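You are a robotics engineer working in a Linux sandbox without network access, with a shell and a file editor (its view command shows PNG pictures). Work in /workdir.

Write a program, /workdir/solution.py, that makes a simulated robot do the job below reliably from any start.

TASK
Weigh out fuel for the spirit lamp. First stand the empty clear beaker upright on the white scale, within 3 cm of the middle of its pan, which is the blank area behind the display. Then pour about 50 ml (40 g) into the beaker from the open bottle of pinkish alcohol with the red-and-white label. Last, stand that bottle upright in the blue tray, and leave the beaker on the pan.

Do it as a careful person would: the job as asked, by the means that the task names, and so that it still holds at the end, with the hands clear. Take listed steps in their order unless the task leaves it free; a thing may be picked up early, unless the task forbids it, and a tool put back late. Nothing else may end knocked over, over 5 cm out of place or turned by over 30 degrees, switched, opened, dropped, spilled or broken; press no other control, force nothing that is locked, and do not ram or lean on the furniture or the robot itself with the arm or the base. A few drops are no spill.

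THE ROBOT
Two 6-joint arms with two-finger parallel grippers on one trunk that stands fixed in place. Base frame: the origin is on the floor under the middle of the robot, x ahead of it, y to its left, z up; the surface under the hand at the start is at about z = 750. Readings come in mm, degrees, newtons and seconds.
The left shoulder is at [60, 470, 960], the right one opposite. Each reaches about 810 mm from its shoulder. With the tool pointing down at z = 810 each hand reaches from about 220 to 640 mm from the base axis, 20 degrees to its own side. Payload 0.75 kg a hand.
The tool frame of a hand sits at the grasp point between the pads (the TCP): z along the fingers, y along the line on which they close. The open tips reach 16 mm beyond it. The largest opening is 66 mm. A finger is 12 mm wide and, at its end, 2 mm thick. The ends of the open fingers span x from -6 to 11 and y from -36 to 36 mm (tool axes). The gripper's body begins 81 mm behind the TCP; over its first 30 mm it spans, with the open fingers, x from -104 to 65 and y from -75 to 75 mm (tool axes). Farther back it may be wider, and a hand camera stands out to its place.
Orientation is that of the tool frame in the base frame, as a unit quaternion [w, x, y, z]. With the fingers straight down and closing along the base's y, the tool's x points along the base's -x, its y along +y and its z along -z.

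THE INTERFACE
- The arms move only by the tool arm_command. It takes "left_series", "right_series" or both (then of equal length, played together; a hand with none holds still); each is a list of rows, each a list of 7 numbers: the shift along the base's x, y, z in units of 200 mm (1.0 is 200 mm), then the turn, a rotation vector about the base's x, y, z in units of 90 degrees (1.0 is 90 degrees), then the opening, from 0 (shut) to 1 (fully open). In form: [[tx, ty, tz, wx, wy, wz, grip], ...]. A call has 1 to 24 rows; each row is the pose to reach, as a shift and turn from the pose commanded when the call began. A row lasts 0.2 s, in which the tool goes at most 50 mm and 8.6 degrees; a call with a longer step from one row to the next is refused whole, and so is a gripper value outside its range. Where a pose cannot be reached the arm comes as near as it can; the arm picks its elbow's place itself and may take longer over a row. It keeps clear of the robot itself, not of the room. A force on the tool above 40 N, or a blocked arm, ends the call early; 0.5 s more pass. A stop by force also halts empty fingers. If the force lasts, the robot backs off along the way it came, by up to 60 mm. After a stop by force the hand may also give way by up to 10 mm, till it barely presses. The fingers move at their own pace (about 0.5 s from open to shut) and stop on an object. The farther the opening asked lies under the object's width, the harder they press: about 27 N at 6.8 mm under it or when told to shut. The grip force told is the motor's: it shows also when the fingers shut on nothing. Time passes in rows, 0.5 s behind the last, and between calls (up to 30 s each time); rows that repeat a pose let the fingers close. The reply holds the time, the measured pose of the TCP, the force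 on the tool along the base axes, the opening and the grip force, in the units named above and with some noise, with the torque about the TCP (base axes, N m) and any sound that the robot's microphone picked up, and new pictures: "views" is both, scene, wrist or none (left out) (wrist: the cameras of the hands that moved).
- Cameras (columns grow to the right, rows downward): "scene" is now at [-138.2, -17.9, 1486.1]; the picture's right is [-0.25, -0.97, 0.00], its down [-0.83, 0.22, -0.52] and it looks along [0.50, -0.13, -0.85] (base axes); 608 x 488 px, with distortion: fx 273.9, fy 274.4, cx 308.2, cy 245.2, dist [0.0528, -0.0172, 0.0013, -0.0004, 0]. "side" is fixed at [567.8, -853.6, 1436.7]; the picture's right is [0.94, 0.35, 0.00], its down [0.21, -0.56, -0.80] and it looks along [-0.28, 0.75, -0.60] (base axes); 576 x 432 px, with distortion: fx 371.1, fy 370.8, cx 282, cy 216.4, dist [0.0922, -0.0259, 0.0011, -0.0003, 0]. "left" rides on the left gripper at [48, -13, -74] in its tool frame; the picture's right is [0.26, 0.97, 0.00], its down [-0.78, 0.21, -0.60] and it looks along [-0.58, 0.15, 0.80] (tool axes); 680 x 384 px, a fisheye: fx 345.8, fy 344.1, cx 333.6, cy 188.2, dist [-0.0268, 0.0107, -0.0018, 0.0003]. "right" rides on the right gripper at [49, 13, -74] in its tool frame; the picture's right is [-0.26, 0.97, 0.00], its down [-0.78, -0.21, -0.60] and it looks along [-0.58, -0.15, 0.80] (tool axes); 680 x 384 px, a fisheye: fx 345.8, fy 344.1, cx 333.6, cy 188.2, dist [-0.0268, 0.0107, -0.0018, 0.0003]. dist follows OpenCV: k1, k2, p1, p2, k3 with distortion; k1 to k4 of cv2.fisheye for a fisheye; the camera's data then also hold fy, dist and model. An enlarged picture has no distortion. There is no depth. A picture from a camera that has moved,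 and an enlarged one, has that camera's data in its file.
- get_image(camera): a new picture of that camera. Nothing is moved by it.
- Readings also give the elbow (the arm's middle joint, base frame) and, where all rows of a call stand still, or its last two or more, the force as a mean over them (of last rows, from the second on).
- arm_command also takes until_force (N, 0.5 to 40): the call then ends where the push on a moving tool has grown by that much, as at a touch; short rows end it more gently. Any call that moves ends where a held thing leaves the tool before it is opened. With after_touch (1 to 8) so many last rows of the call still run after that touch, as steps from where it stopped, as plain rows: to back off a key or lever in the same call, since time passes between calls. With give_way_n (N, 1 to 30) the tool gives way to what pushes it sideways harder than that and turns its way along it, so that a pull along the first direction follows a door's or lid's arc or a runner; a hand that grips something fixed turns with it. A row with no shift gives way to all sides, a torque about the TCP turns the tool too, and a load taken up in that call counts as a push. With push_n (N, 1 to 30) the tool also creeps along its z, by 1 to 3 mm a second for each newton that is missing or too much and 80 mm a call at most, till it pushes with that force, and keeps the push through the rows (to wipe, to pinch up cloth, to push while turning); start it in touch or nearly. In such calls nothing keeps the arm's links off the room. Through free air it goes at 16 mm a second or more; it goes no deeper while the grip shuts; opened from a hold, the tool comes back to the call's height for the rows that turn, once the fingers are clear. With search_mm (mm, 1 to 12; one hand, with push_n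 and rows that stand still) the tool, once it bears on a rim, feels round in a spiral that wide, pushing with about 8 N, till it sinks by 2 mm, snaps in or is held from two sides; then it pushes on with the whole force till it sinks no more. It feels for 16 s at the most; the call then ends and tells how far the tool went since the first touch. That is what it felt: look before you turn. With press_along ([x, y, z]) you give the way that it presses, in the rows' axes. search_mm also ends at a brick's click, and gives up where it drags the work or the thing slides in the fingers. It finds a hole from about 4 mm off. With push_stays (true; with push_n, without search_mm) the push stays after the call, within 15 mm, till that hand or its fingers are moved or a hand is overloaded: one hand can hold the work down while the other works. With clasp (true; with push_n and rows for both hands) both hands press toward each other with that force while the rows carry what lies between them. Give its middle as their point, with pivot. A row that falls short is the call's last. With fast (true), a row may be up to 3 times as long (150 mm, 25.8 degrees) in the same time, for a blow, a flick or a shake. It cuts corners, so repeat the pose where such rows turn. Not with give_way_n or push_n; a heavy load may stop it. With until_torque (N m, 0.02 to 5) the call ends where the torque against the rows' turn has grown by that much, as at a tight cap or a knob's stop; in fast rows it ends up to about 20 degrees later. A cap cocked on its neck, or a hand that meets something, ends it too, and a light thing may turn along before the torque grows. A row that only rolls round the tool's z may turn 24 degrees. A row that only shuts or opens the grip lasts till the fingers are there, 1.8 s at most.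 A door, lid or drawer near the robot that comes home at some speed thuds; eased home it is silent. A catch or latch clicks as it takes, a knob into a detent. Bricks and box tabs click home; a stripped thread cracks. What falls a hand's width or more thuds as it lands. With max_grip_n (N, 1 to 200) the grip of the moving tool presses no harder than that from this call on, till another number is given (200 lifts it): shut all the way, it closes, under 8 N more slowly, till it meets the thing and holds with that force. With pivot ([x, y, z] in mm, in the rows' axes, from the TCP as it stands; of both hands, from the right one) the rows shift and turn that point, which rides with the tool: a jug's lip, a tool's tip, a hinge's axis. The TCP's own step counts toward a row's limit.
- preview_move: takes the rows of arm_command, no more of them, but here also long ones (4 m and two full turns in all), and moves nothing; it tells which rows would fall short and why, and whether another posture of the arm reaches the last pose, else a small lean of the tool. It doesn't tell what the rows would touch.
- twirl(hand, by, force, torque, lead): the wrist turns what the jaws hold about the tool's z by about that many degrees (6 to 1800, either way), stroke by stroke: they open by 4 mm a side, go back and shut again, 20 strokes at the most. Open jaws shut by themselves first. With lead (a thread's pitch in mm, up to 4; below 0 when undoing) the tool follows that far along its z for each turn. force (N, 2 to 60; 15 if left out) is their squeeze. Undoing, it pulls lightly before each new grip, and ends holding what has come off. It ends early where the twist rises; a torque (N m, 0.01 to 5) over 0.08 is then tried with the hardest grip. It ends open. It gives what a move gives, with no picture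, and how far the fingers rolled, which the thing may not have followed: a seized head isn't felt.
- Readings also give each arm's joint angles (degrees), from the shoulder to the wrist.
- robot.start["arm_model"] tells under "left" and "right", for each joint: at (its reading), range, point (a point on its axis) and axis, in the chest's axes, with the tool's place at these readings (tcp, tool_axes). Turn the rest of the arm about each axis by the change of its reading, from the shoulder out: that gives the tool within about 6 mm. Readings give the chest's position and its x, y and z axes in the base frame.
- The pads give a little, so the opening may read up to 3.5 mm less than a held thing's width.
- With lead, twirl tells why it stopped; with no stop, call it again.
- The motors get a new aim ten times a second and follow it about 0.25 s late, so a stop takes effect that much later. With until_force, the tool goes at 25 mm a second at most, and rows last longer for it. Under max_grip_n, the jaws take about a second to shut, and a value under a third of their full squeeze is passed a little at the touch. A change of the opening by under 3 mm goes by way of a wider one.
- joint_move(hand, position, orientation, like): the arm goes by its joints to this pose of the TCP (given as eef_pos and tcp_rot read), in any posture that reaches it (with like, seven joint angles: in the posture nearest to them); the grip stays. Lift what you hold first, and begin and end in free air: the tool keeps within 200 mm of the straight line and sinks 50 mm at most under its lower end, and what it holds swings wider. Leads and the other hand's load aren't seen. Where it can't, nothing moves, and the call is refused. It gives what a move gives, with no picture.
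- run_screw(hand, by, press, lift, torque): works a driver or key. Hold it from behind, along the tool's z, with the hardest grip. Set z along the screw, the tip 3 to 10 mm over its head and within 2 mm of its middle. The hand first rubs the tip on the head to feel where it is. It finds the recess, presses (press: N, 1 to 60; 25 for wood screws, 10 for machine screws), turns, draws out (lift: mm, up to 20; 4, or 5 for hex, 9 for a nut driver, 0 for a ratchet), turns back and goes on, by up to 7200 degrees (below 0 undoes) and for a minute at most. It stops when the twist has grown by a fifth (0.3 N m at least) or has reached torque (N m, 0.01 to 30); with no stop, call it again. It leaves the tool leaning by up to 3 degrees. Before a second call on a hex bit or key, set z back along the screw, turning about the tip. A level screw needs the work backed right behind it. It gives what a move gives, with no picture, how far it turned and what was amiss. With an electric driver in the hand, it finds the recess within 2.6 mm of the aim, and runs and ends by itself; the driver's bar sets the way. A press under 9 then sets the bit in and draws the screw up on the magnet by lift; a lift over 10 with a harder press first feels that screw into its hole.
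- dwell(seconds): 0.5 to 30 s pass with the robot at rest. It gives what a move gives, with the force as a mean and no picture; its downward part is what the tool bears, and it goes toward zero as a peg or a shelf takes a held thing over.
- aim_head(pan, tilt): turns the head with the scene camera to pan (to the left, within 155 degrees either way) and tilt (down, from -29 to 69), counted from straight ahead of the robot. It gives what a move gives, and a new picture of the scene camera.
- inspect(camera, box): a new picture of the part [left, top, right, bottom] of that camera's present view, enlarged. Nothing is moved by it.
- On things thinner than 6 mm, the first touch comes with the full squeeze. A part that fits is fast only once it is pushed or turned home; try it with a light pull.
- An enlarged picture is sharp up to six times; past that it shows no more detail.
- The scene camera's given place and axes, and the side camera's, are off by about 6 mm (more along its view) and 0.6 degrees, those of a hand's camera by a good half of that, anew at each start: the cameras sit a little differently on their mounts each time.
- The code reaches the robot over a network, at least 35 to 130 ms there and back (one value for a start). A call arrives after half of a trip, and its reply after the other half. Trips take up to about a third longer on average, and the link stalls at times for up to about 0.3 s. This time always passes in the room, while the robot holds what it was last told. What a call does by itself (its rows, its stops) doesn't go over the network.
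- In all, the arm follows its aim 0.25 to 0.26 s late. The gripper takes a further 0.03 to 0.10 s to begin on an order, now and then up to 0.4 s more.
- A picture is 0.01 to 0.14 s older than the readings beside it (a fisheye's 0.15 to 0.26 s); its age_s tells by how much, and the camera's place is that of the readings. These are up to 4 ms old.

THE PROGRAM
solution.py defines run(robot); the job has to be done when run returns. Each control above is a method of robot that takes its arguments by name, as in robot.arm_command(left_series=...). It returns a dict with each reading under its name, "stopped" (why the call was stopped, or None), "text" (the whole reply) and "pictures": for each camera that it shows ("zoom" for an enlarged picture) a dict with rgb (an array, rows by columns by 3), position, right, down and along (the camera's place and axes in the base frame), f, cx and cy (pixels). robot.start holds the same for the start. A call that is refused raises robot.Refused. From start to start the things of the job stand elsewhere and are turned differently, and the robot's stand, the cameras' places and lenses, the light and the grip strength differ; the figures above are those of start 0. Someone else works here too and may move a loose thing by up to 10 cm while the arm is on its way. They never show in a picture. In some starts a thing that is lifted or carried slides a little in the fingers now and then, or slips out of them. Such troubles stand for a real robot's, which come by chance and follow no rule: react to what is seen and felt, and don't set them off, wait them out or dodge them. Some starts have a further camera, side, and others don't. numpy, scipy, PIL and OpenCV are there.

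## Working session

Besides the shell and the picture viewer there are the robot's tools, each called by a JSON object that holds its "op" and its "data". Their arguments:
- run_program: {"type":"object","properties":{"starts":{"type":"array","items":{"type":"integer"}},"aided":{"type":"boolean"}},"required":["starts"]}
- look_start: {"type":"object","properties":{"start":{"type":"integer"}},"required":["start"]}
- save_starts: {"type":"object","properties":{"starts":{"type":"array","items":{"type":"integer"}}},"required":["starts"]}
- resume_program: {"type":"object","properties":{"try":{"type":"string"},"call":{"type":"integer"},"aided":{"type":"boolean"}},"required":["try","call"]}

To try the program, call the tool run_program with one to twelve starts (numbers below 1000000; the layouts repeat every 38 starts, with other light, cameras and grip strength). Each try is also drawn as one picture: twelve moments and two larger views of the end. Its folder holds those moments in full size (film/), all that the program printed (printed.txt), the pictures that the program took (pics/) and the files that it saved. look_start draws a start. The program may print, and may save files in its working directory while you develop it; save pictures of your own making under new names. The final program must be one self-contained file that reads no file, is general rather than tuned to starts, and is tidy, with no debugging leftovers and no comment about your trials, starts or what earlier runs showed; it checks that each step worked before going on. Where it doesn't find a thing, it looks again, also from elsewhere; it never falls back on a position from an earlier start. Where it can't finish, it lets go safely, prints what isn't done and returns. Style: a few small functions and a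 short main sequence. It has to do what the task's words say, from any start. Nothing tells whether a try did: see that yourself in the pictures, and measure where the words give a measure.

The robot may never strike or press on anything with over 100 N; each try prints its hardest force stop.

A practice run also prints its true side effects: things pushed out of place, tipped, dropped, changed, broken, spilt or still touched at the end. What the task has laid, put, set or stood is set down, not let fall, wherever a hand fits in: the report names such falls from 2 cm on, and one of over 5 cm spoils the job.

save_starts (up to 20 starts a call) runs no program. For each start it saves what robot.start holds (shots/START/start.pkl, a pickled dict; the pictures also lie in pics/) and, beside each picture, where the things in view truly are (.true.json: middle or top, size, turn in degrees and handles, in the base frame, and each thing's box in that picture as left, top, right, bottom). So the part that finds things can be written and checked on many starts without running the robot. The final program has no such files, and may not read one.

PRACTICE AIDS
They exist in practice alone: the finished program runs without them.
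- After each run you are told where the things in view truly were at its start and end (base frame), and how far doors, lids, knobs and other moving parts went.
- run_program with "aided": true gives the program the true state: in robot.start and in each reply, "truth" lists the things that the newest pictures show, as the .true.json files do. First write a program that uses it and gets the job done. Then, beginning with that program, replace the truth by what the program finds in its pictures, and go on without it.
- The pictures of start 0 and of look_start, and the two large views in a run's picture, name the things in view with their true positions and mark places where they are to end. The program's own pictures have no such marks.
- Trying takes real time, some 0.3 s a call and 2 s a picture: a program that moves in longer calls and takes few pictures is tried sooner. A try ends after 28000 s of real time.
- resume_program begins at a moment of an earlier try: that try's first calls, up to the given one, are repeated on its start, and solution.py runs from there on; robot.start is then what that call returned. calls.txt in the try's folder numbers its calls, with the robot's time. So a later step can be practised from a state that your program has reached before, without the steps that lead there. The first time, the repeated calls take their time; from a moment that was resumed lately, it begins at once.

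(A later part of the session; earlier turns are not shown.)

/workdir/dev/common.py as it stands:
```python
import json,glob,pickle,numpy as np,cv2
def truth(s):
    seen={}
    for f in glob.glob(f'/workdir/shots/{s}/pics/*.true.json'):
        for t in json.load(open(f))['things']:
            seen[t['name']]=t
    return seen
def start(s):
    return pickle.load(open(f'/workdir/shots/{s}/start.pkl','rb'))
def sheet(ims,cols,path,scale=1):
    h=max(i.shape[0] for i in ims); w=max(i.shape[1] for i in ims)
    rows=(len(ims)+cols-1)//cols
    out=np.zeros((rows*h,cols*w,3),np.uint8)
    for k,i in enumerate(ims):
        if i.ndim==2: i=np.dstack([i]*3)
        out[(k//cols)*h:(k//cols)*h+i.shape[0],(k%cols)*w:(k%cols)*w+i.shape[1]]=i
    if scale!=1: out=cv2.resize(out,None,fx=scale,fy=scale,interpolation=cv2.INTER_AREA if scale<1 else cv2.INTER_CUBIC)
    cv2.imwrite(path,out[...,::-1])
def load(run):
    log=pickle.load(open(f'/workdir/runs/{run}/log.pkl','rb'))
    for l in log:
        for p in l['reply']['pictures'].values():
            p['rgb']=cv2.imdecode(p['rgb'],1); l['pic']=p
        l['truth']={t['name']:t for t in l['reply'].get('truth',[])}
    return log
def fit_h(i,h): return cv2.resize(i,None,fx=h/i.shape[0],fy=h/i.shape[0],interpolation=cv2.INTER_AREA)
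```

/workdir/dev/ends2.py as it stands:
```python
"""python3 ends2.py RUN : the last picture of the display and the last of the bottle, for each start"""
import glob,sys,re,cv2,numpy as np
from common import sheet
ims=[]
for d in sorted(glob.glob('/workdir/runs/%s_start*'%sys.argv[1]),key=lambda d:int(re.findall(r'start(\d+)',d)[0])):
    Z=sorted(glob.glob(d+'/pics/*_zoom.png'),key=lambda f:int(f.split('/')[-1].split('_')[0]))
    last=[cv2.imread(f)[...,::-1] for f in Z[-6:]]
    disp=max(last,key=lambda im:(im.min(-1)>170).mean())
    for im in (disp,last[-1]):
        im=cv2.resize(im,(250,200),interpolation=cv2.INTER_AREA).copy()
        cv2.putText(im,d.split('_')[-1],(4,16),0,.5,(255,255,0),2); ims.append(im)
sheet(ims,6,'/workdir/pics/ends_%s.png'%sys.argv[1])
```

View /workdir/pics/ends_027.png

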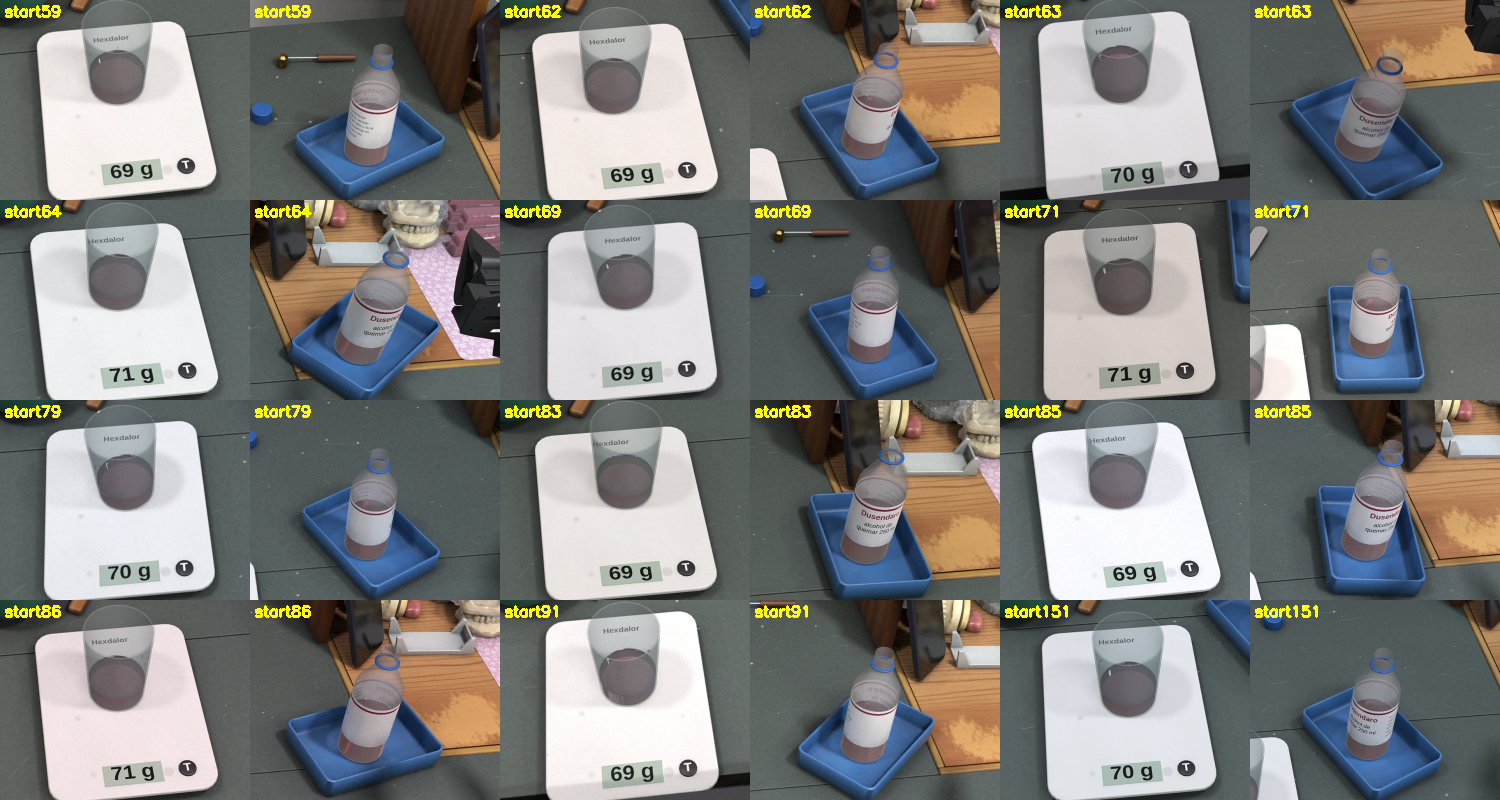

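{"op": "run_program", "data": {"starts": [58,60,61,65,66,67,68,70,72,73,74,76], "aided": false}}

```text
start 58: the program ran to its end; ended at 153 s after 179 calls; force stops 0; side effects: none; picture: runs/028_start58/film.png
truly, at the start (base frame, mm): water beaker middle [438.0, 242.0, 798.0], turned -50.0 degrees; kitchen scale pan top [418.0, 1.0, 768.0], turned -90.0 degrees; alcohol bottle middle [359.0, -207.0, 829.0], turned 51.0 degrees; finished tray top [577.0, -159.0, 754.0], turned -175.0 degrees; kitchen scale tare button middle [314.0, -54.0, 769.0], slid to -0.0 (shut 0.0, open 2.0); kitchen scale middle [400.0, 1.0, 759.0], turned -90.0 degrees; green mixing bowl middle [580.0, 111.0, 788.0], turned -90.0 degrees; blue job tray middle [577.0, -159.0, 765.0], turned -175.0 degrees; plaster mixing spatula middle [633.0, -8.0, 755.0], turned -28.0 degrees
truly, at the end (base frame, mm): water beaker middle [416.0, -1.0, 816.0], turned -73.0 degrees; kitchen scale pan top [418.0, 1.0, 768.0], turned -90.0 degrees; alcohol bottle middle [572.0, -157.0, 833.0], turned 54.0 degrees; finished tray top [577.0, -159.0, 754.0], turned -175.0 degrees; yellow note middle [692.0, -532.0, 1027.0], turned -90.0 degrees; white plastic dish middle [705.0, -514.0, 1067.0], turned -90.0 degrees; beige note middle [693.0, -647.0, 1012.0], turned -90.0 degrees; black phone middle [713.0, -380.0, 829.0], turned -46.0 degrees; cream note middle [685.0, -728.0, 1012.0], turned -90.0 degrees; grey phone stand middle [708.0, -491.0, 766.0], turned -96.0 degrees; mint cast with wax rim middle [582.0, -738.0, 766.0], turned -88.0 degrees; tooth case lid middle [700.0, -658.0, 780.0], turned to -0.0 degrees (shut 0.0, open 150.0); yellow study cast middle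 [787.0, -630.0, 1074.0], turned -100.0 degrees; bagged cast middle [751.0, -575.0, 796.0], turned 60.0 degrees; tooth case middle [700.0, -658.0, 772.0], turned -86.0 degrees; grinding bur middle [665.0, -733.0, 786.0], turned 149.0 degrees
truly, parts that move: kitchen scale tare button slides from 0 (shut) to 2 (open) mm: -0 at the start, -0 to -0 on the way, -0 at the end; articulator upper arm turns from 0 (shut) to 115 (open) degrees: -0 at the start, -0 to -0 on the way, -0 at the end; top bench drawer unit drawer slides from 0 (shut) to 495 (open) mm: 0 at the start, 0 to 0 on the way, 0 at the end; tooth case lid turns from 0 (shut) to 150 (open) degrees: -0 at the start, -0 to -0 on the way, -0 at the end
Done: 41 g poured.

start 60: the program ran to its end; ended at 155 s after 183 calls; force stops 0; side effects: none; picture: runs/028_start60/film.png
truly, at the start (base frame, mm): water beaker middle [451.0, 41.0, 798.0], turned 43.0 degrees; kitchen scale pan top [468.0, -138.0, 768.0], turned -90.0 degrees; alcohol bottle middle [371.0, -441.0, 829.0], turned 157.0 degrees; finished tray top [605.0, -435.0, 754.0], turned -132.0 degrees; kitchen scale tare button middle [364.0, -193.0, 769.0], slid to -0.0 (shut 0.0, open 2.0)
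truly, at the end (base frame, mm): water beaker middle [468.0, -136.0, 816.0], turned 32.0 degrees; kitchen scale pan top [468.0, -138.0, 768.0], turned -90.0 degrees; alcohol bottle middle [602.0, -430.0, 833.0], turned 153.0 degrees; finished tray top [605.0, -435.0, 754.0], turned -132.0 degrees; blue job tray middle [605.0, -435.0, 765.0], turned -132.0 degrees; yellow note middle [742.0, -582.0, 1027.0], turned -90.0 degrees; white plastic dish middle [755.0, -564.0, 1067.0], turned -90.0 degrees; beige note middle [743.0, -697.0, 1012.0], turned -90.0 degrees; black phone middle [763.0, -430.0, 829.0], turned -46.0 degrees; kitchen scale tare button middle [364.0, -193.0, 769.0], slid to -0.0 (shut 0.0, open 2.0); grey phone stand middle [759.0, -541.0, 766.0], turned -96.0 degrees; cream note middle [735.0, -778.0, 1012.0], turned -90.0 degrees; mint cast with wax rim middle [633.0, -787.0, 766.0], turned -88.0 degrees; kitchen scale middle [450.0, -138.0, 759.0], turned -90.0 degrees; tooth case lid middle [750.0, -708.0, 780.0], turned to -0.0 degrees (shut 0.0, open 150.0); bagged cast middle [801.0, -625.0, 796.0], turned 60.0 degrees
truly, parts that move: kitchen scale tare button slides from 0 (shut) to 2 (open) mm: -0 at the start, -0 to -0 on the way, -0 at the end; articulator upper arm turns from 0 (shut) to 115 (open) degrees: -0 at the start, -0 to -0 on the way, -0 at the end; top bench drawer unit drawer slides from 0 (shut) to 495 (open) mm: 0 at the start, 0 to 0 on the way, 0 at the end; second bench drawer unit drawer slides from 0 (shut) to 495 (open) mm: 0 at the start, 0 to 0 on the way, 0 at the end; tooth case lid turns from 0 (shut) to 150 (open) degrees: -0 at the start, -0 to -0 on the way, -0 at the end
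Done: 39 g poured.

start 61: the program ran to its end; ended at 161 s after 181 calls; force stops 0; side effects: none; picture: runs/028_start61/film.png
truly, at the start (base frame, mm): water beaker middle [410.0, 231.0, 798.0], turned -161.0 degrees; kitchen scale pan top [356.0, 0.0, 768.0], turned -90.0 degrees; alcohol bottle middle [327.0, -278.0, 829.0], turned -65.0 degrees; finished tray top [546.0, -319.0, 754.0], turned -156.0 degrees; kitchen scale tare button middle [252.0, -55.0, 769.0], slid to -0.0 (shut 0.0, open 2.0); kitchen scale middle [338.0, 0.0, 759.0], turned -90.0 degrees; blue job tray middle [546.0, -319.0, 765.0], turned -156.0 degrees; green mixing bowl middle [518.0, 110.0, 788.0], turned -90.0 degrees; plaster mixing spatula middle [571.0, -9.0, 755.0], turned -28.0 degrees
truly, at the end (base frame, mm): water beaker middle [358.0, -2.0, 816.0], turned 177.0 degrees; kitchen scale pan top [356.0, 0.0, 768.0], turned -90.0 degrees; alcohol bottle middle [546.0, -315.0, 833.0], turned -83.0 degrees; finished tray top [546.0, -319.0, 754.0], turned -156.0 degrees; yellow note middle [692.0, -582.0, 1027.0], turned -90.0 degrees; white plastic dish middle [705.0, -564.0, 1067.0], turned -90.0 degrees; blue job tray middle [546.0, -319.0, 765.0], turned -156.0 degrees; black phone middle [713.0, -430.0, 829.0], turned -46.0 degrees; beige note middle [693.0, -697.0, 1012.0], turned -90.0 degrees; grey phone stand middle [709.0, -541.0, 766.0], turned -96.0 degrees; cream note middle [685.0, -778.0, 1012.0], turned -90.0 degrees; bagged cast middle [751.0, -625.0, 796.0], turned 60.0 degrees; yellow study cast middle [787.0, -680.0, 1074.0], turned -100.0 degrees; mint cast with wax rim middle [583.0, -787.0, 766.0], turned -88.0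 degrees; tooth case lid middle [700.0, -708.0, 780.0], turned to -0.0 degrees (shut 0.0, open 150.0); tooth case middle [700.0, -708.0, 772.0], turned -86.0 degrees
truly, parts that move: kitchen scale tare button slides from 0 (shut) to 2 (open) mm: -0 at the start, -0 to -0 on the way, -0 at the end; articulator upper arm turns from 0 (shut) to 115 (open) degrees: -0 at the start, -0 to -0 on the way, -0 at the end; top bench drawer unit drawer slides from 0 (shut) to 495 (open) mm: 0 at the start, 0 to 0 on the way, 0 at the end; tooth case lid turns from 0 (shut) to 150 (open) degrees: -0 at the start, -0 to -0 on the way, -0 at the end
Done: 39 g poured.

start 65: the program ran to its end; ended at 156 s after 180 calls; force stops 0; side effects: none; picture: runs/028_start65/film.png
truly, at the start (base frame, mm): water beaker middle [351.0, 79.0, 798.0], turned 177.0 degrees; kitchen scale pan top [418.0, -163.0, 768.0], turned -90.0 degrees; alcohol bottle middle [386.0, -333.0, 829.0], turned -19.0 degrees; finished tray top [515.0, -430.0, 754.0], turned -72.0 degrees; kitchen scale middle [400.0, -163.0, 759.0], turned -90.0 degrees; blue job tray middle [515.0, -430.0, 765.0], turned -72.0 degrees; kitchen scale tare button middle [314.0, -218.0, 769.0], slid to -0.0 (shut 0.0, open 2.0); white plastic dish middle [705.0, -564.0, 1067.0], turned -90.0 degrees; yellow note middle [692.0, -582.0, 1027.0], turned -90.0 degrees; green mixing bowl middle [580.0, -53.0, 788.0], turned -90.0 degrees; black phone middle [713.0, -430.0, 829.0], turned -46.0 degrees
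truly, at the end (base frame, mm): water beaker middle [416.0, -157.0, 816.0], turned 158.0 degrees; kitchen scale pan top [418.0, -163.0, 768.0], turned -90.0 degrees; alcohol bottle middle [513.0, -429.0, 833.0], turned -35.0 degrees; finished tray top [515.0, -430.0, 754.0], turned -72.0 degrees; blue job tray middle [515.0, -430.0, 765.0], turned -72.0 degrees; yellow note middle [692.0, -582.0, 1027.0], turned -90.0 degrees; white plastic dish middle [705.0, -564.0, 1067.0], turned -90.0 degrees; black phone middle [713.0, -430.0, 829.0], turned -46.0 degrees; beige note middle [693.0, -697.0, 1012.0], turned -90.0 degrees; kitchen scale tare button middle [314.0, -218.0, 769.0], slid to -0.0 (shut 0.0, open 2.0); grey phone stand middle [708.0, -541.0, 766.0], turned -96.0 degrees; cream note middle [685.0, -778.0, 1012.0], turned -90.0 degrees; kitchen scale middle [400.0, -163.0, 759.0], turned -90.0 degrees; bagged cast middle [751.0, -625.0, 796.0], turned 60.0 degrees; tooth case lid middle [700.0, -708.0, 780.0], turned to -0.0 degrees (shut 0.0, open 150.0); mint cast with wax rim middle [582.0, -788.0, 766.0], turned -88.0 degrees
truly, parts that move: kitchen scale tare button slides from 0 (shut) to 2 (open) mm: -0 at the start, -0 to -0 on the way, -0 at the end; top bench drawer unit drawer slides from 0 (shut) to 495 (open) mm: 0 at the start, 0 to 0 on the way, 0 at the end; articulator upper arm turns from 0 (shut) to 115 (open) degrees: -0 at the start, -0 to -0 on the way, -0 at the end; tooth case lid turns from 0 (shut) to 150 (open) degrees: -0 at the start, -0 to -0 on the way, -0 at the end
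Done: 39 g poured.

start 66: the program ran to its end; ended at 157 s after 182 calls; force stops 0; side effects: none; picture: runs/028_start66/film.png
truly, at the start (base frame, mm): water beaker middle [293.0, 115.0, 798.0], turned -163.0 degrees; kitchen scale pan top [418.0, -145.0, 768.0], turned -90.0 degrees; alcohol bottle middle [344.0, -406.0, 829.0], turned -11.0 degrees; finished tray top [506.0, -409.0, 754.0], turned -137.0 degrees; white plastic dish middle [705.0, -564.0, 1067.0], turned -90.0 degrees; kitchen scale tare button middle [314.0, -200.0, 769.0], slid to -0.0 (shut 0.0, open 2.0); yellow note middle [692.0, -582.0, 1027.0], turned -90.0 degrees; blue job tray middle [506.0, -409.0, 765.0], turned -137.0 degrees
truly, at the end (base frame, mm): water beaker middle [419.0, -146.0, 816.0], turned 173.0 degrees; kitchen scale pan top [418.0, -145.0, 768.0], turned -90.0 degrees; alcohol bottle middle [507.0, -405.0, 833.0], turned -36.0 degrees; finished tray top [506.0, -409.0, 754.0], turned -137.0 degrees; blue job tray middle [506.0, -409.0, 765.0], turned -137.0 degrees; yellow note middle [692.0, -582.0, 1027.0], turned -90.0 degrees; white plastic dish middle [705.0, -564.0, 1067.0], turned -90.0 degrees; beige note middle [693.0, -697.0, 1012.0], turned -90.0 degrees; black phone middle [713.0, -430.0, 829.0], turned -46.0 degrees; grey phone stand middle [709.0, -541.0, 766.0], turned -96.0 degrees; cream note middle [685.0, -778.0, 1012.0], turned -90.0 degrees; kitchen scale tare button middle [314.0, -200.0, 769.0], slid to -0.0 (shut 0.0, open 2.0); bagged cast middle [751.0, -625.0, 796.0], turned 60.0 degrees; mint cast with wax rim middle [583.0, -787.0, 766.0], turned -88.0 degrees; yellow study cast middle [787.0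, -680.0, 1074.0], turned -100.0 degrees; tooth case lid middle [700.0, -708.0, 780.0], turned to -0.0 degrees (shut 0.0, open 150.0)
truly, parts that move: kitchen scale tare button slides from 0 (shut) to 2 (open) mm: -0 at the start, -0 to -0 on the way, -0 at the end; top bench drawer unit drawer slides from 0 (shut) to 495 (open) mm: 0 at the start, 0 to 0 on the way, 0 at the end; articulator upper arm turns from 0 (shut) to 115 (open) degrees: -0 at the start, -0 to -0 on the way, -0 at the end; tooth case lid turns from 0 (shut) to 150 (open) degrees: -0 at the start, -0 to -0 on the way, -0 at the end
Done: 40 g poured.

start 67: the program ran to its end; ended at 150 s after 175 calls; force stops 0; side effects: none; picture: runs/028_start67/film.png
truly, at the start (base frame, mm): water beaker middle [391.0, 278.0, 798.0], turned 55.0 degrees; kitchen scale pan top [368.0, 50.0, 768.0], turned -90.0 degrees; alcohol bottle middle [326.0, -210.0, 829.0], turned -126.0 degrees; finished tray top [528.0, -279.0, 754.0], turned 58.0 degrees; kitchen scale tare button middle [264.0, -5.0, 769.0], slid to -0.0 (shut 0.0, open 2.0); kitchen scale middle [350.0, 50.0, 759.0], turned -90.0 degrees; blue job tray middle [528.0, -279.0, 765.0], turned 58.0 degrees; green mixing bowl middle [530.0, 160.0, 788.0], turned -90.0 degrees; plaster mixing spatula middle [583.0, 41.0, 755.0], turned -28.0 degrees
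truly, at the end (base frame, mm): water beaker middle [373.0, 47.0, 816.0], turned 24.0 degrees; kitchen scale pan top [368.0, 50.0, 768.0], turned -90.0 degrees; alcohol bottle middle [527.0, -276.0, 833.0], turned -127.0 degrees; finished tray top [528.0, -279.0, 754.0], turned 58.0 degrees; yellow note middle [692.0, -532.0, 1027.0], turned -90.0 degrees; white plastic dish middle [705.0, -514.0, 1067.0], turned -90.0 degrees; beige note middle [693.0, -647.0, 1012.0], turned -90.0 degrees; blue job tray middle [528.0, -279.0, 765.0], turned 58.0 degrees; black phone middle [713.0, -380.0, 829.0], turned -46.0 degrees; cream note middle [685.0, -728.0, 1012.0], turned -90.0 degrees; grey phone stand middle [709.0, -491.0, 766.0], turned -96.0 degrees; mint cast with wax rim middle [583.0, -737.0, 766.0], turned -88.0 degrees; tooth case lid middle [700.0, -658.0, 780.0], turned to -0.0 degrees (shut 0.0, open 150.0); yellow study cast middle [787.0, -630.0, 1074.0], turned -100.0 degrees; bagged cast middle [751.0, -575.0, 796.0], turned 60.0 degrees; tooth case middle [700.0, -658.0, 772.0], turned -86.0 degrees
truly, parts that move: kitchen scale tare button slides from 0 (shut) to 2 (open) mm: -0 at the start, -0 to -0 on the way, -0 at the end; articulator upper arm turns from 0 (shut) to 115 (open) degrees: -0 at the start, -0 to -0 on the way, -0 at the end; top bench drawer unit drawer slides from 0 (shut) to 495 (open) mm: 0 at the start, 0 to 0 on the way, 0 at the end; tooth case lid turns from 0 (shut) to 150 (open) degrees: -0 at the start, -0 to -0 on the way, -0 at the end
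Done: 40 g poured.

start 68: the program ran to its end; ended at 187 s after 220 calls; force stops 0; side effects: none; picture: runs/028_start68/film.png
truly, at the start (base frame, mm): water beaker middle [373.0, 129.0, 798.0], turned 144.0 degrees; kitchen scale pan top [418.0, -127.0, 768.0], turned -90.0 degrees; alcohol bottle middle [302.0, -271.0, 829.0], turned -27.0 degrees; finished tray top [443.0, -451.0, 754.0], turned 152.0 degrees; kitchen scale middle [400.0, -127.0, 759.0], turned -90.0 degrees; kitchen scale tare button middle [314.0, -182.0, 769.0], slid to -0.0 (shut 0.0, open 2.0); green mixing bowl middle [580.0, -17.0, 788.0], turned -90.0 degrees
truly, at the end (base frame, mm): water beaker middle [416.0, -124.0, 816.0], turned 108.0 degrees; kitchen scale pan top [418.0, -127.0, 768.0], turned -90.0 degrees; alcohol bottle middle [439.0, -443.0, 833.0], turned -63.0 degrees; finished tray top [443.0, -451.0, 754.0], turned 152.0 degrees; blue job tray middle [443.0, -451.0, 765.0], turned 152.0 degrees; yellow note middle [692.0, -582.0, 1027.0], turned -90.0 degrees; white plastic dish middle [705.0, -564.0, 1067.0], turned -90.0 degrees; black phone middle [713.0, -430.0, 829.0], turned -46.0 degrees; beige note middle [693.0, -697.0, 1012.0], turned -90.0 degrees; grey phone stand middle [708.0, -541.0, 766.0], turned -96.0 degrees; cream note middle [685.0, -778.0, 1012.0], turned -90.0 degrees; kitchen scale tare button middle [314.0, -182.0, 769.0], slid to -0.0 (shut 0.0, open 2.0); bagged cast middle [751.0, -625.0, 796.0], turned 60.0 degrees; yellow study cast middle [787.0, -680.0, 1074.0], turned -100.0 degrees; tooth case lid middle [700.0, -708.0, 780.0], turned to -0.0 degrees (shut 0.0, open 150.0); mint cast with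 wax rim middle [582.0, -788.0, 766.0], turned -88.0 degrees
truly, parts that move: kitchen scale tare button slides from 0 (shut) to 2 (open) mm: -0 at the start, -0 to -0 on the way, -0 at the end; articulator upper arm turns from 0 (shut) to 115 (open) degrees: -0 at the start, -0 to -0 on the way, -0 at the end; tooth case lid turns from 0 (shut) to 150 (open) degrees: -0 at the start, -0 to -0 on the way, -0 at the end
Done: 39 g poured.

start 70: the program ran to its end; ended at 157 s after 171 calls; force stops 0; side effects: none; picture: runs/028_start70/film.png
truly, at the start (base frame, mm): water beaker middle [359.0, 237.0, 798.0], turned -21.0 degrees; kitchen scale pan top [418.0, -41.0, 768.0], turned -90.0 degrees; alcohol bottle middle [375.0, -348.0, 829.0], turned -92.0 degrees; finished tray top [529.0, -368.0, 754.0], turned -28.0 degrees; kitchen scale tare button middle [314.0, -96.0, 769.0], slid to -0.0 (shut 0.0, open 2.0); kitchen scale middle [400.0, -41.0, 759.0], turned -90.0 degrees; green mixing bowl middle [580.0, 69.0, 788.0], turned -90.0 degrees; blue job tray middle [529.0, -368.0, 765.0], turned -28.0 degrees; plaster mixing spatula middle [633.0, -50.0, 755.0], turned -28.0 degrees
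truly, at the end (base frame, mm): water beaker middle [417.0, -43.0, 816.0], turned -39.0 degrees; kitchen scale pan top [418.0, -41.0, 768.0], turned -90.0 degrees; alcohol bottle middle [528.0, -365.0, 833.0], turned -100.0 degrees; finished tray top [529.0, -368.0, 754.0], turned -28.0 degrees; yellow note middle [692.0, -582.0, 1027.0], turned -90.0 degrees; white plastic dish middle [705.0, -564.0, 1067.0], turned -90.0 degrees; blue job tray middle [529.0, -368.0, 765.0], turned -28.0 degrees; beige note middle [693.0, -697.0, 1012.0], turned -90.0 degrees; black phone middle [713.0, -430.0, 829.0], turned -46.0 degrees; grey phone stand middle [709.0, -541.0, 766.0], turned -96.0 degrees; cream note middle [685.0, -778.0, 1012.0], turned -90.0 degrees; mint cast with wax rim middle [583.0, -787.0, 766.0], turned -88.0 degrees; bagged cast middle [751.0, -625.0, 796.0], turned 60.0 degrees; tooth case lid middle [700.0, -708.0, 780.0], turned to -0.0 degrees (shut 0.0, open 150.0); yellow study cast middle [787.0, -680.0, 1074.0], turned -100.0 degrees; tooth case middle [700.0, -708.0, 772.0], turned -86.0 degrees
truly, parts that move: kitchen scale tare button slides from 0 (shut) to 2 (open) mm: -0 at the start, -0 to -0 on the way, -0 at the end; top bench drawer unit drawer slides from 0 (shut) to 495 (open) mm: 0 at the start, 0 to 0 on the way, 0 at the end; articulator upper arm turns from 0 (shut) to 115 (open) degrees: -0 at the start, -0 to -0 on the way, -0 at the end; tooth case lid turns from 0 (shut) to 150 (open) degrees: -0 at the start, -0 to -0 on the way, -0 at the end
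Done: 39 g poured.

start 72: the program ran to its end; ended at 159 s after 190 calls; force stops 0; side effects: none; picture: runs/028_start72/film.png
truly, at the start (base frame, mm): water beaker middle [370.0, 191.0, 798.0], turned 66.0 degrees; kitchen scale pan top [468.0, -28.0, 768.0], turned -90.0 degrees; alcohol bottle middle [479.0, -187.0, 829.0], turned -145.0 degrees; finished tray top [594.0, -308.0, 754.0], turned 90.0 degrees; kitchen scale tare button middle [364.0, -83.0, 769.0], slid to -0.0 (shut 0.0, open 2.0); kitchen scale middle [450.0, -28.0, 759.0], turned -90.0 degrees; blue job tray middle [594.0, -308.0, 765.0], turned 90.0 degrees
truly, at the end (base frame, mm): water beaker middle [472.0, -29.0, 816.0], turned 57.0 degrees; kitchen scale pan top [468.0, -28.0, 768.0], turned -90.0 degrees; alcohol bottle middle [596.0, -309.0, 833.0], turned -139.0 degrees; finished tray top [594.0, -308.0, 754.0], turned 90.0 degrees; yellow note middle [742.0, -532.0, 1027.0], turned -90.0 degrees; white plastic dish middle [755.0, -514.0, 1067.0], turned -90.0 degrees; beige note middle [743.0, -647.0, 1012.0], turned -90.0 degrees; blue job tray middle [594.0, -308.0, 765.0], turned 90.0 degrees; cream note middle [735.0, -728.0, 1012.0], turned -90.0 degrees; mint cast with wax rim middle [632.0, -738.0, 766.0], turned -88.0 degrees; black phone middle [763.0, -380.0, 829.0], turned -46.0 degrees; grinding bur middle [715.0, -733.0, 786.0], turned 149.0 degrees; grey phone stand middle [758.0, -491.0, 766.0], turned -96.0 degrees; grinding bur middle [719.0, -727.0, 781.0], turned 179.0 degrees; tooth case lid middle [750.0, -658.0, 780.0], turned to -0.0 degrees (shut 0.0, open 150.0); grinding bur middle [710.0, -731.0, 789.0], turned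 -70.0 degrees
truly, parts that move: kitchen scale tare button slides from 0 (shut) to 2 (open) mm: -0 at the start, -0 to -0 on the way, -0 at the end; top bench drawer unit drawer slides from 0 (shut) to 495 (open) mm: 0 at the start, 0 to 0 on the way, 0 at the end; articulator upper arm turns from 0 (shut) to 115 (open) degrees: -0 at the start, -0 to -0 on the way, -0 at the end; second bench drawer unit drawer slides from 0 (shut) to 495 (open) mm: 0 at the start, 0 to 0 on the way, 0 at the end; tooth case lid turns from 0 (shut) to 150 (open) degrees: -0 at the start, -0 to -0 on the way, -0 at the end; tooth case lid turns from 0 (shut) to 150 (open) degrees: -0 at the start, -0 to -0 on the way, -0 at the end; tooth case lid turns from 0 (shut) to 150 (open) degrees: -0 at the start, -0 to -0 on the way, -0 at the end
Done: 40 g poured.

start 73: the program ran to its end; ended at 183 s after 206 calls; force stops 0; side effects: none; picture: runs/028_start73/film.png
truly, at the start (base frame, mm): water beaker middle [293.0, 180.0, 798.0], turned -125.0 degrees; kitchen scale pan top [418.0, -39.0, 768.0], turned -90.0 degrees; alcohol bottle middle [266.0, -325.0, 829.0], turned 88.0 degrees; finished tray top [472.0, -380.0, 754.0], turned 128.0 degrees; kitchen scale tare button middle [314.0, -94.0, 769.0], slid to -0.0 (shut 0.0, open 2.0); kitchen scale middle [400.0, -39.0, 759.0], turned -90.0 degrees; green mixing bowl middle [580.0, 71.0, 788.0], turned -90.0 degrees; plaster mixing spatula middle [633.0, -48.0, 755.0], turned -28.0 degrees
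truly, at the end (base frame, mm): water beaker middle [421.0, -34.0, 816.0], turned -134.0 degrees; kitchen scale pan top [418.0, -39.0, 768.0], turned -90.0 degrees; alcohol bottle middle [473.0, -378.0, 833.0], turned 38.0 degrees; finished tray top [472.0, -380.0, 754.0], turned 128.0 degrees; yellow note middle [692.0, -532.0, 1027.0], turned -90.0 degrees; blue job tray middle [472.0, -380.0, 765.0], turned 128.0 degrees; white plastic dish middle [705.0, -514.0, 1067.0], turned -90.0 degrees; beige note middle [693.0, -647.0, 1012.0], turned -90.0 degrees; cream note middle [685.0, -728.0, 1012.0], turned -90.0 degrees; black phone middle [713.0, -380.0, 829.0], turned -46.0 degrees; mint cast with wax rim middle [582.0, -738.0, 766.0], turned -88.0 degrees; grey phone stand middle [708.0, -491.0, 766.0], turned -96.0 degrees; yellow study cast middle [787.0, -630.0, 1074.0], turned -100.0 degrees; tooth case lid middle [700.0, -658.0, 780.0], turned to -0.0 degrees (shut 0.0, open 150.0); tooth case middle [700.0, -658.0, 772.0], turned -86.0 degrees; grinding bur middle [665.0, -733.0, 786.0], turned 149.0 degrees
truly, parts that move: kitchen scale tare button slides from 0 (shut) to 2 (open) mm: -0 at the start, -0 to -0 on the way, -0 at the end; top bench drawer unit drawer slides from 0 (shut) to 495 (open) mm: 0 at the start, 0 to 0 on the way, 0 at the end; articulator upper arm turns from 0 (shut) to 115 (open) degrees: -0 at the start, -0 to -0 on the way, -0 at the end; second bench drawer unit drawer slides from 0 (shut) to 495 (open) mm: 0 at the start, 0 to 0 on the way, 0 at the end; tooth case lid turns from 0 (shut) to 150 (open) degrees: -0 at the start, -0 to -0 on the way, -0 at the end
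the beaker is not where the left hand expects it
Done: 41 g poured.

start 74: the program ran to its end; ended at 209 s after 217 calls; force stops 0; side effects: none; picture: runs/028_start74/film.png
truly, at the start (base frame, mm): water beaker middle [388.0, 91.0, 798.0], turned -155.0 degrees; kitchen scale pan top [418.0, -112.0, 768.0], turned -90.0 degrees; alcohol bottle middle [359.0, -324.0, 829.0], turned -64.0 degrees; finished tray top [530.0, -453.0, 754.0], turned -67.0 degrees; kitchen scale middle [400.0, -112.0, 759.0], turned -90.0 degrees; kitchen scale tare button middle [314.0, -167.0, 769.0], slid to -0.0 (shut 0.0, open 2.0); green mixing bowl middle [580.0, -2.0, 788.0], turned -90.0 degrees
truly, at the end (base frame, mm): water beaker middle [421.0, -106.0, 816.0], turned 173.0 degrees; kitchen scale pan top [418.0, -112.0, 768.0], turned -90.0 degrees; alcohol bottle middle [527.0, -448.0, 833.0], turned -88.0 degrees; finished tray top [530.0, -453.0, 754.0], turned -67.0 degrees; blue job tray middle [530.0, -453.0, 765.0], turned -67.0 degrees; yellow note middle [692.0, -582.0, 1027.0], turned -90.0 degrees; white plastic dish middle [705.0, -564.0, 1067.0], turned -90.0 degrees; beige note middle [693.0, -697.0, 1012.0], turned -90.0 degrees; black phone middle [713.0, -430.0, 829.0], turned -46.0 degrees; grey phone stand middle [708.0, -541.0, 766.0], turned -96.0 degrees; cream note middle [685.0, -778.0, 1012.0], turned -90.0 degrees; bagged cast middle [751.0, -625.0, 796.0], turned 60.0 degrees; mint cast with wax rim middle [582.0, -788.0, 766.0], turned -88.0 degrees; tooth case lid middle [700.0, -708.0, 780.0], turned to -0.0 degrees (shut 0.0, open 150.0); yellow study cast middle [787.0, -680.0, 1074.0], turned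 -100.0 degrees; tooth case middle [700.0, -708.0, 772.0], turned -86.0 degrees
truly, parts that move: kitchen scale tare button slides from 0 (shut) to 2 (open) mm: -0 at the start, -0 to -0 on the way, -0 at the end; top bench drawer unit drawer slides from 0 (shut) to 495 (open) mm: 0 at the start, 0 to 0 on the way, 0 at the end; articulator upper arm turns from 0 (shut) to 115 (open) degrees: -0 at the start, -0 to -0 on the way, -0 at the end; tooth case lid turns from 0 (shut) to 150 (open) degrees: -0 at the start, -0 to -0 on the way, -0 at the end; tooth case lid turns from 0 (shut) to 150 (open) degrees: -0 at the start, -0 to -0 on the way, -0 at the end; tooth case lid turns from 0 (shut) to 150 (open) degrees: -0 at the start, -0 to -0 on the way, -0 at the end
Done: 39 g poured.

start 76: the program ran to its end; ended at 168 s after 195 calls; force stops 0; side effects: none; picture: runs/028_start76/film.png
truly, at the start (base frame, mm): water beaker middle [416.0, 218.0, 798.0], turned 152.0 degrees; kitchen scale pan top [418.0, -2.0, 768.0], turned -90.0 degrees; alcohol bottle middle [379.0, -294.0, 829.0], turned -69.0 degrees; finished tray top [537.0, -354.0, 754.0], turned -96.0 degrees; kitchen scale tare button middle [314.0, -57.0, 769.0], slid to -0.0 (shut 0.0, open 2.0); kitchen scale middle [400.0, -2.0, 759.0], turned -90.0 degrees; green mixing bowl middle [580.0, 108.0, 788.0], turned -90.0 degrees
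truly, at the end (base frame, mm): water beaker middle [421.0, -2.0, 816.0], turned 133.0 degrees; kitchen scale pan top [418.0, -2.0, 768.0], turned -90.0 degrees; alcohol bottle middle [537.0, -351.0, 833.0], turned -78.0 degrees; finished tray top [537.0, -354.0, 754.0], turned -96.0 degrees; yellow note middle [692.0, -532.0, 1027.0], turned -90.0 degrees; white plastic dish middle [705.0, -514.0, 1067.0], turned -90.0 degrees; beige note middle [693.0, -647.0, 1012.0], turned -90.0 degrees; blue job tray middle [537.0, -354.0, 765.0], turned -96.0 degrees; cream note middle [685.0, -728.0, 1012.0], turned -90.0 degrees; black phone middle [713.0, -380.0, 829.0], turned -46.0 degrees; mint cast with wax rim middle [583.0, -737.0, 766.0], turned -88.0 degrees; grey phone stand middle [709.0, -491.0, 766.0], turned -96.0 degrees; tooth case lid middle [700.0, -658.0, 780.0], turned to -0.0 degrees (shut 0.0, open 150.0); tooth case middle [700.0, -658.0, 772.0], turned -86.0 degrees; grinding bur middle [665.0, -733.0, 786.0], turned 149.0 degrees; yellow study cast middle [787.0, -630.0, 1074.0], turned -100.0 degrees
truly, parts that move: kitchen scale tare button slides from 0 (shut) to 2 (open) mm: -0 at the start, -0 to -0 on the way, -0 at the end; articulator upper arm turns from 0 (shut) to 115 (open) degrees: -0 at the start, -0 to -0 on the way, -0 at the end; top bench drawer unit drawer slides from 0 (shut) to 495 (open) mm: 0 at the start, 0 to 0 on the way, 0 at the end; tooth case lid turns from 0 (shut) to 150 (open) degrees: -0 at the start, -0 to -0 on the way, -0 at the end
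the beaker is not where the left hand expects it
Done: 39 g poured.
```

```bash
cd /workdir/dev; python3 ends2.py 028; md5sum ../solution.py final_v2.py; sed -n '560,625p' ../solution.py; grep -n "#" ../solution.py | cut -c1-170; ls /workdir
```

```text
49f67cec3d148db8f025f1de73366401  ../solution.py
49f67cec3d148db8f025f1de73366401  final_v2.py
    arm.park(arm.posture)


def withdraw(arm):
    """Puts back what the hand still holds and gets it out of the way."""
    if arm.held and arm.gap > BEAKER.gap[0]:
        foot, rot = arm.held.taken
        if np.linalg.norm(flat(arm.pos + arm.rot @ arm.held.pos - foot)) > 25:
            for height in (70, 30):
                measure_hold(arm)
                carry(arm, foot + UP * height, rot)
        lower(arm)
    let_go(arm)


def carry_over(bench, arm, support, offset, rot):
    """Brings the held thing to a place given on the support's axes, going after the support if it has been moved."""
    for _ in range(3):
        place = bench.last[support.name].pos + bench.last[support.name].rot @ offset
        carry(arm, place + arm.bias, rot)
        if bench.unmoved(support):
            return place
    raise Trouble(f"the {support.name} doesn't stay in place")


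def pitch_toward(arm, *places):
    """The steepest pitch at which the tool reaches these places."""
    return np.interp(max(map(arm.distance, places)), [600, 700, 760], [75, 51, 30])


def beaker_route(bench, left, right):
    """The hand for the beaker and its goal on the scale's axes: the pan or, if neither hand reaches both, a place between."""
    scale, foot = bench.last[SCALE.name], bench.last[BEAKER.name].pos
    between = np.array([-100, 145, TABLE - PAN_TOP])
    arm = max(left, right, key=lambda arm: pitch_toward(arm, foot, scale.pos))
    if pitch_toward(arm, foot, scale.pos) > 62 or np.linalg.norm(scale.pos + scale.rot @ between - foot) < 40:
        return arm, np.zeros(3)
    return left, between


def pick_beaker(bench, arm, offset):
    """Pinches the beaker's wall from above, just under the rim; the beaker is too wide for the fingers to span."""
    scale, foot = bench.last[SCALE.name], bench.last[BEAKER.name].pos
    rot = tool_rot(arm.bearing(foot) - 20 * arm.sign, pitch_toward(arm, foot, scale.pos + scale.rot @ offset))
    lookout = foot + UP * 95 - rot @ [-20, 10 * arm.sign, 70]
    arm.park(OVERHEAD)
    arm.grip = 0.75
    arm.move(flat(lookout) + UP * 1000, rot)
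    arm.move(lookout, within=5)
    side = -arm.sign * rot[:, 1]
    rot = turn(np.cross(UP, side) * 4) @ rot
    seen = close_in(arm, BEAKER, foot, (UP * 84 + side * 34, rot, rot[:, 2]), [(35, 48, 15), (12, 8, 8), (10, 0, 5)])
    arm.bias = seen.pos - foot
    take_hold(arm, BEAKER, seen, 20)


def place_beaker(bench, arm, offset):
    """Stands the beaker on the pan, lowering it until the display answers, or on the table beside the scale."""
    scale, (taken, rot) = bench.last[SCALE.name], arm.held.taken
    rot = turn(UP * (arm.bearing(scale.pos + scale.rot @ offset) - arm.bearing(taken))) @ rot
    behind = (taken - arm.bias - scale.pos) @ scale.rot[:, 0]
    if behind > 10:  # Carried low, the beaker has to keep to the front of the table, clear of what stands behind the scale.
        arm.move(arm.aim[0] - behind * scale.rot[:, 0], step=15)
    goal = carry_over(bench, arm, SCALE, offset + UP * 42, rot) - UP * 42
    check_hold(arm)
    carry(arm, goal + arm.bias + UP * 25, rot)
79:# Parked postures, out of the cameras' way: joint angles from shoulder to wrist, with the fingers down or level.
84:# What a curve of an outline should lie on in a picture.
87:# A thing `rests` at a height, lies within `size` of its `middle`, may be turned by `yaw` and needs a score of `least`.
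88:# Held, it leaves a `gap` between the fingers, may shift by its `play` (mm, degrees) and is gripped below `top_grip`.
89:# The outline of a `round` thing is curves (kind, (height, radius) from, to, weight) about the middle of its foot.
102:# Gaps between the fingers, and how high on the bottle's neck or shoulder they then hold it.
112:# Other outlines are straight `lines` (from, to, weight) about the middle of the pan or floor, or about the TCP.
122:# The display's characters: 6 by 9 cells, one hex digit of ink each.
262:        # How far each joint's command must lead it while its angle falls (row 0) and rises (row 1).
266:        self.bias = np.zeros(3)  # the hand's place as read, less its place as the scene camera sees it
271:        # The fingers' place in the hand's own picture tells how its camera sits on the mount.
621:    if behind > 10:  # Carried low, the beaker has to keep to the front of the table, clear of what stands behind the scale.
dev
pics
runs
shots
solution.py
start0
```

View /workdir/pics/ends_028.png

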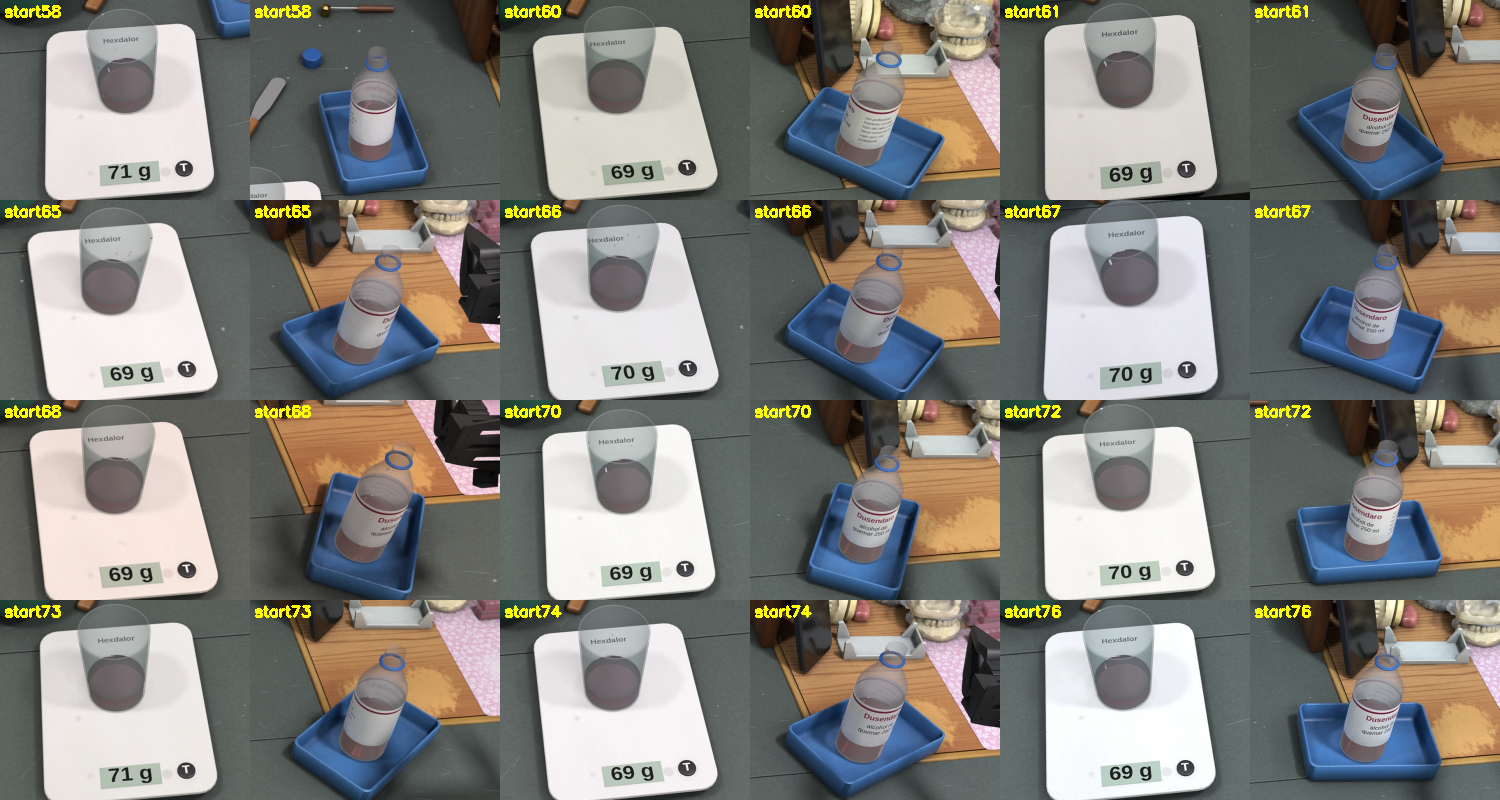

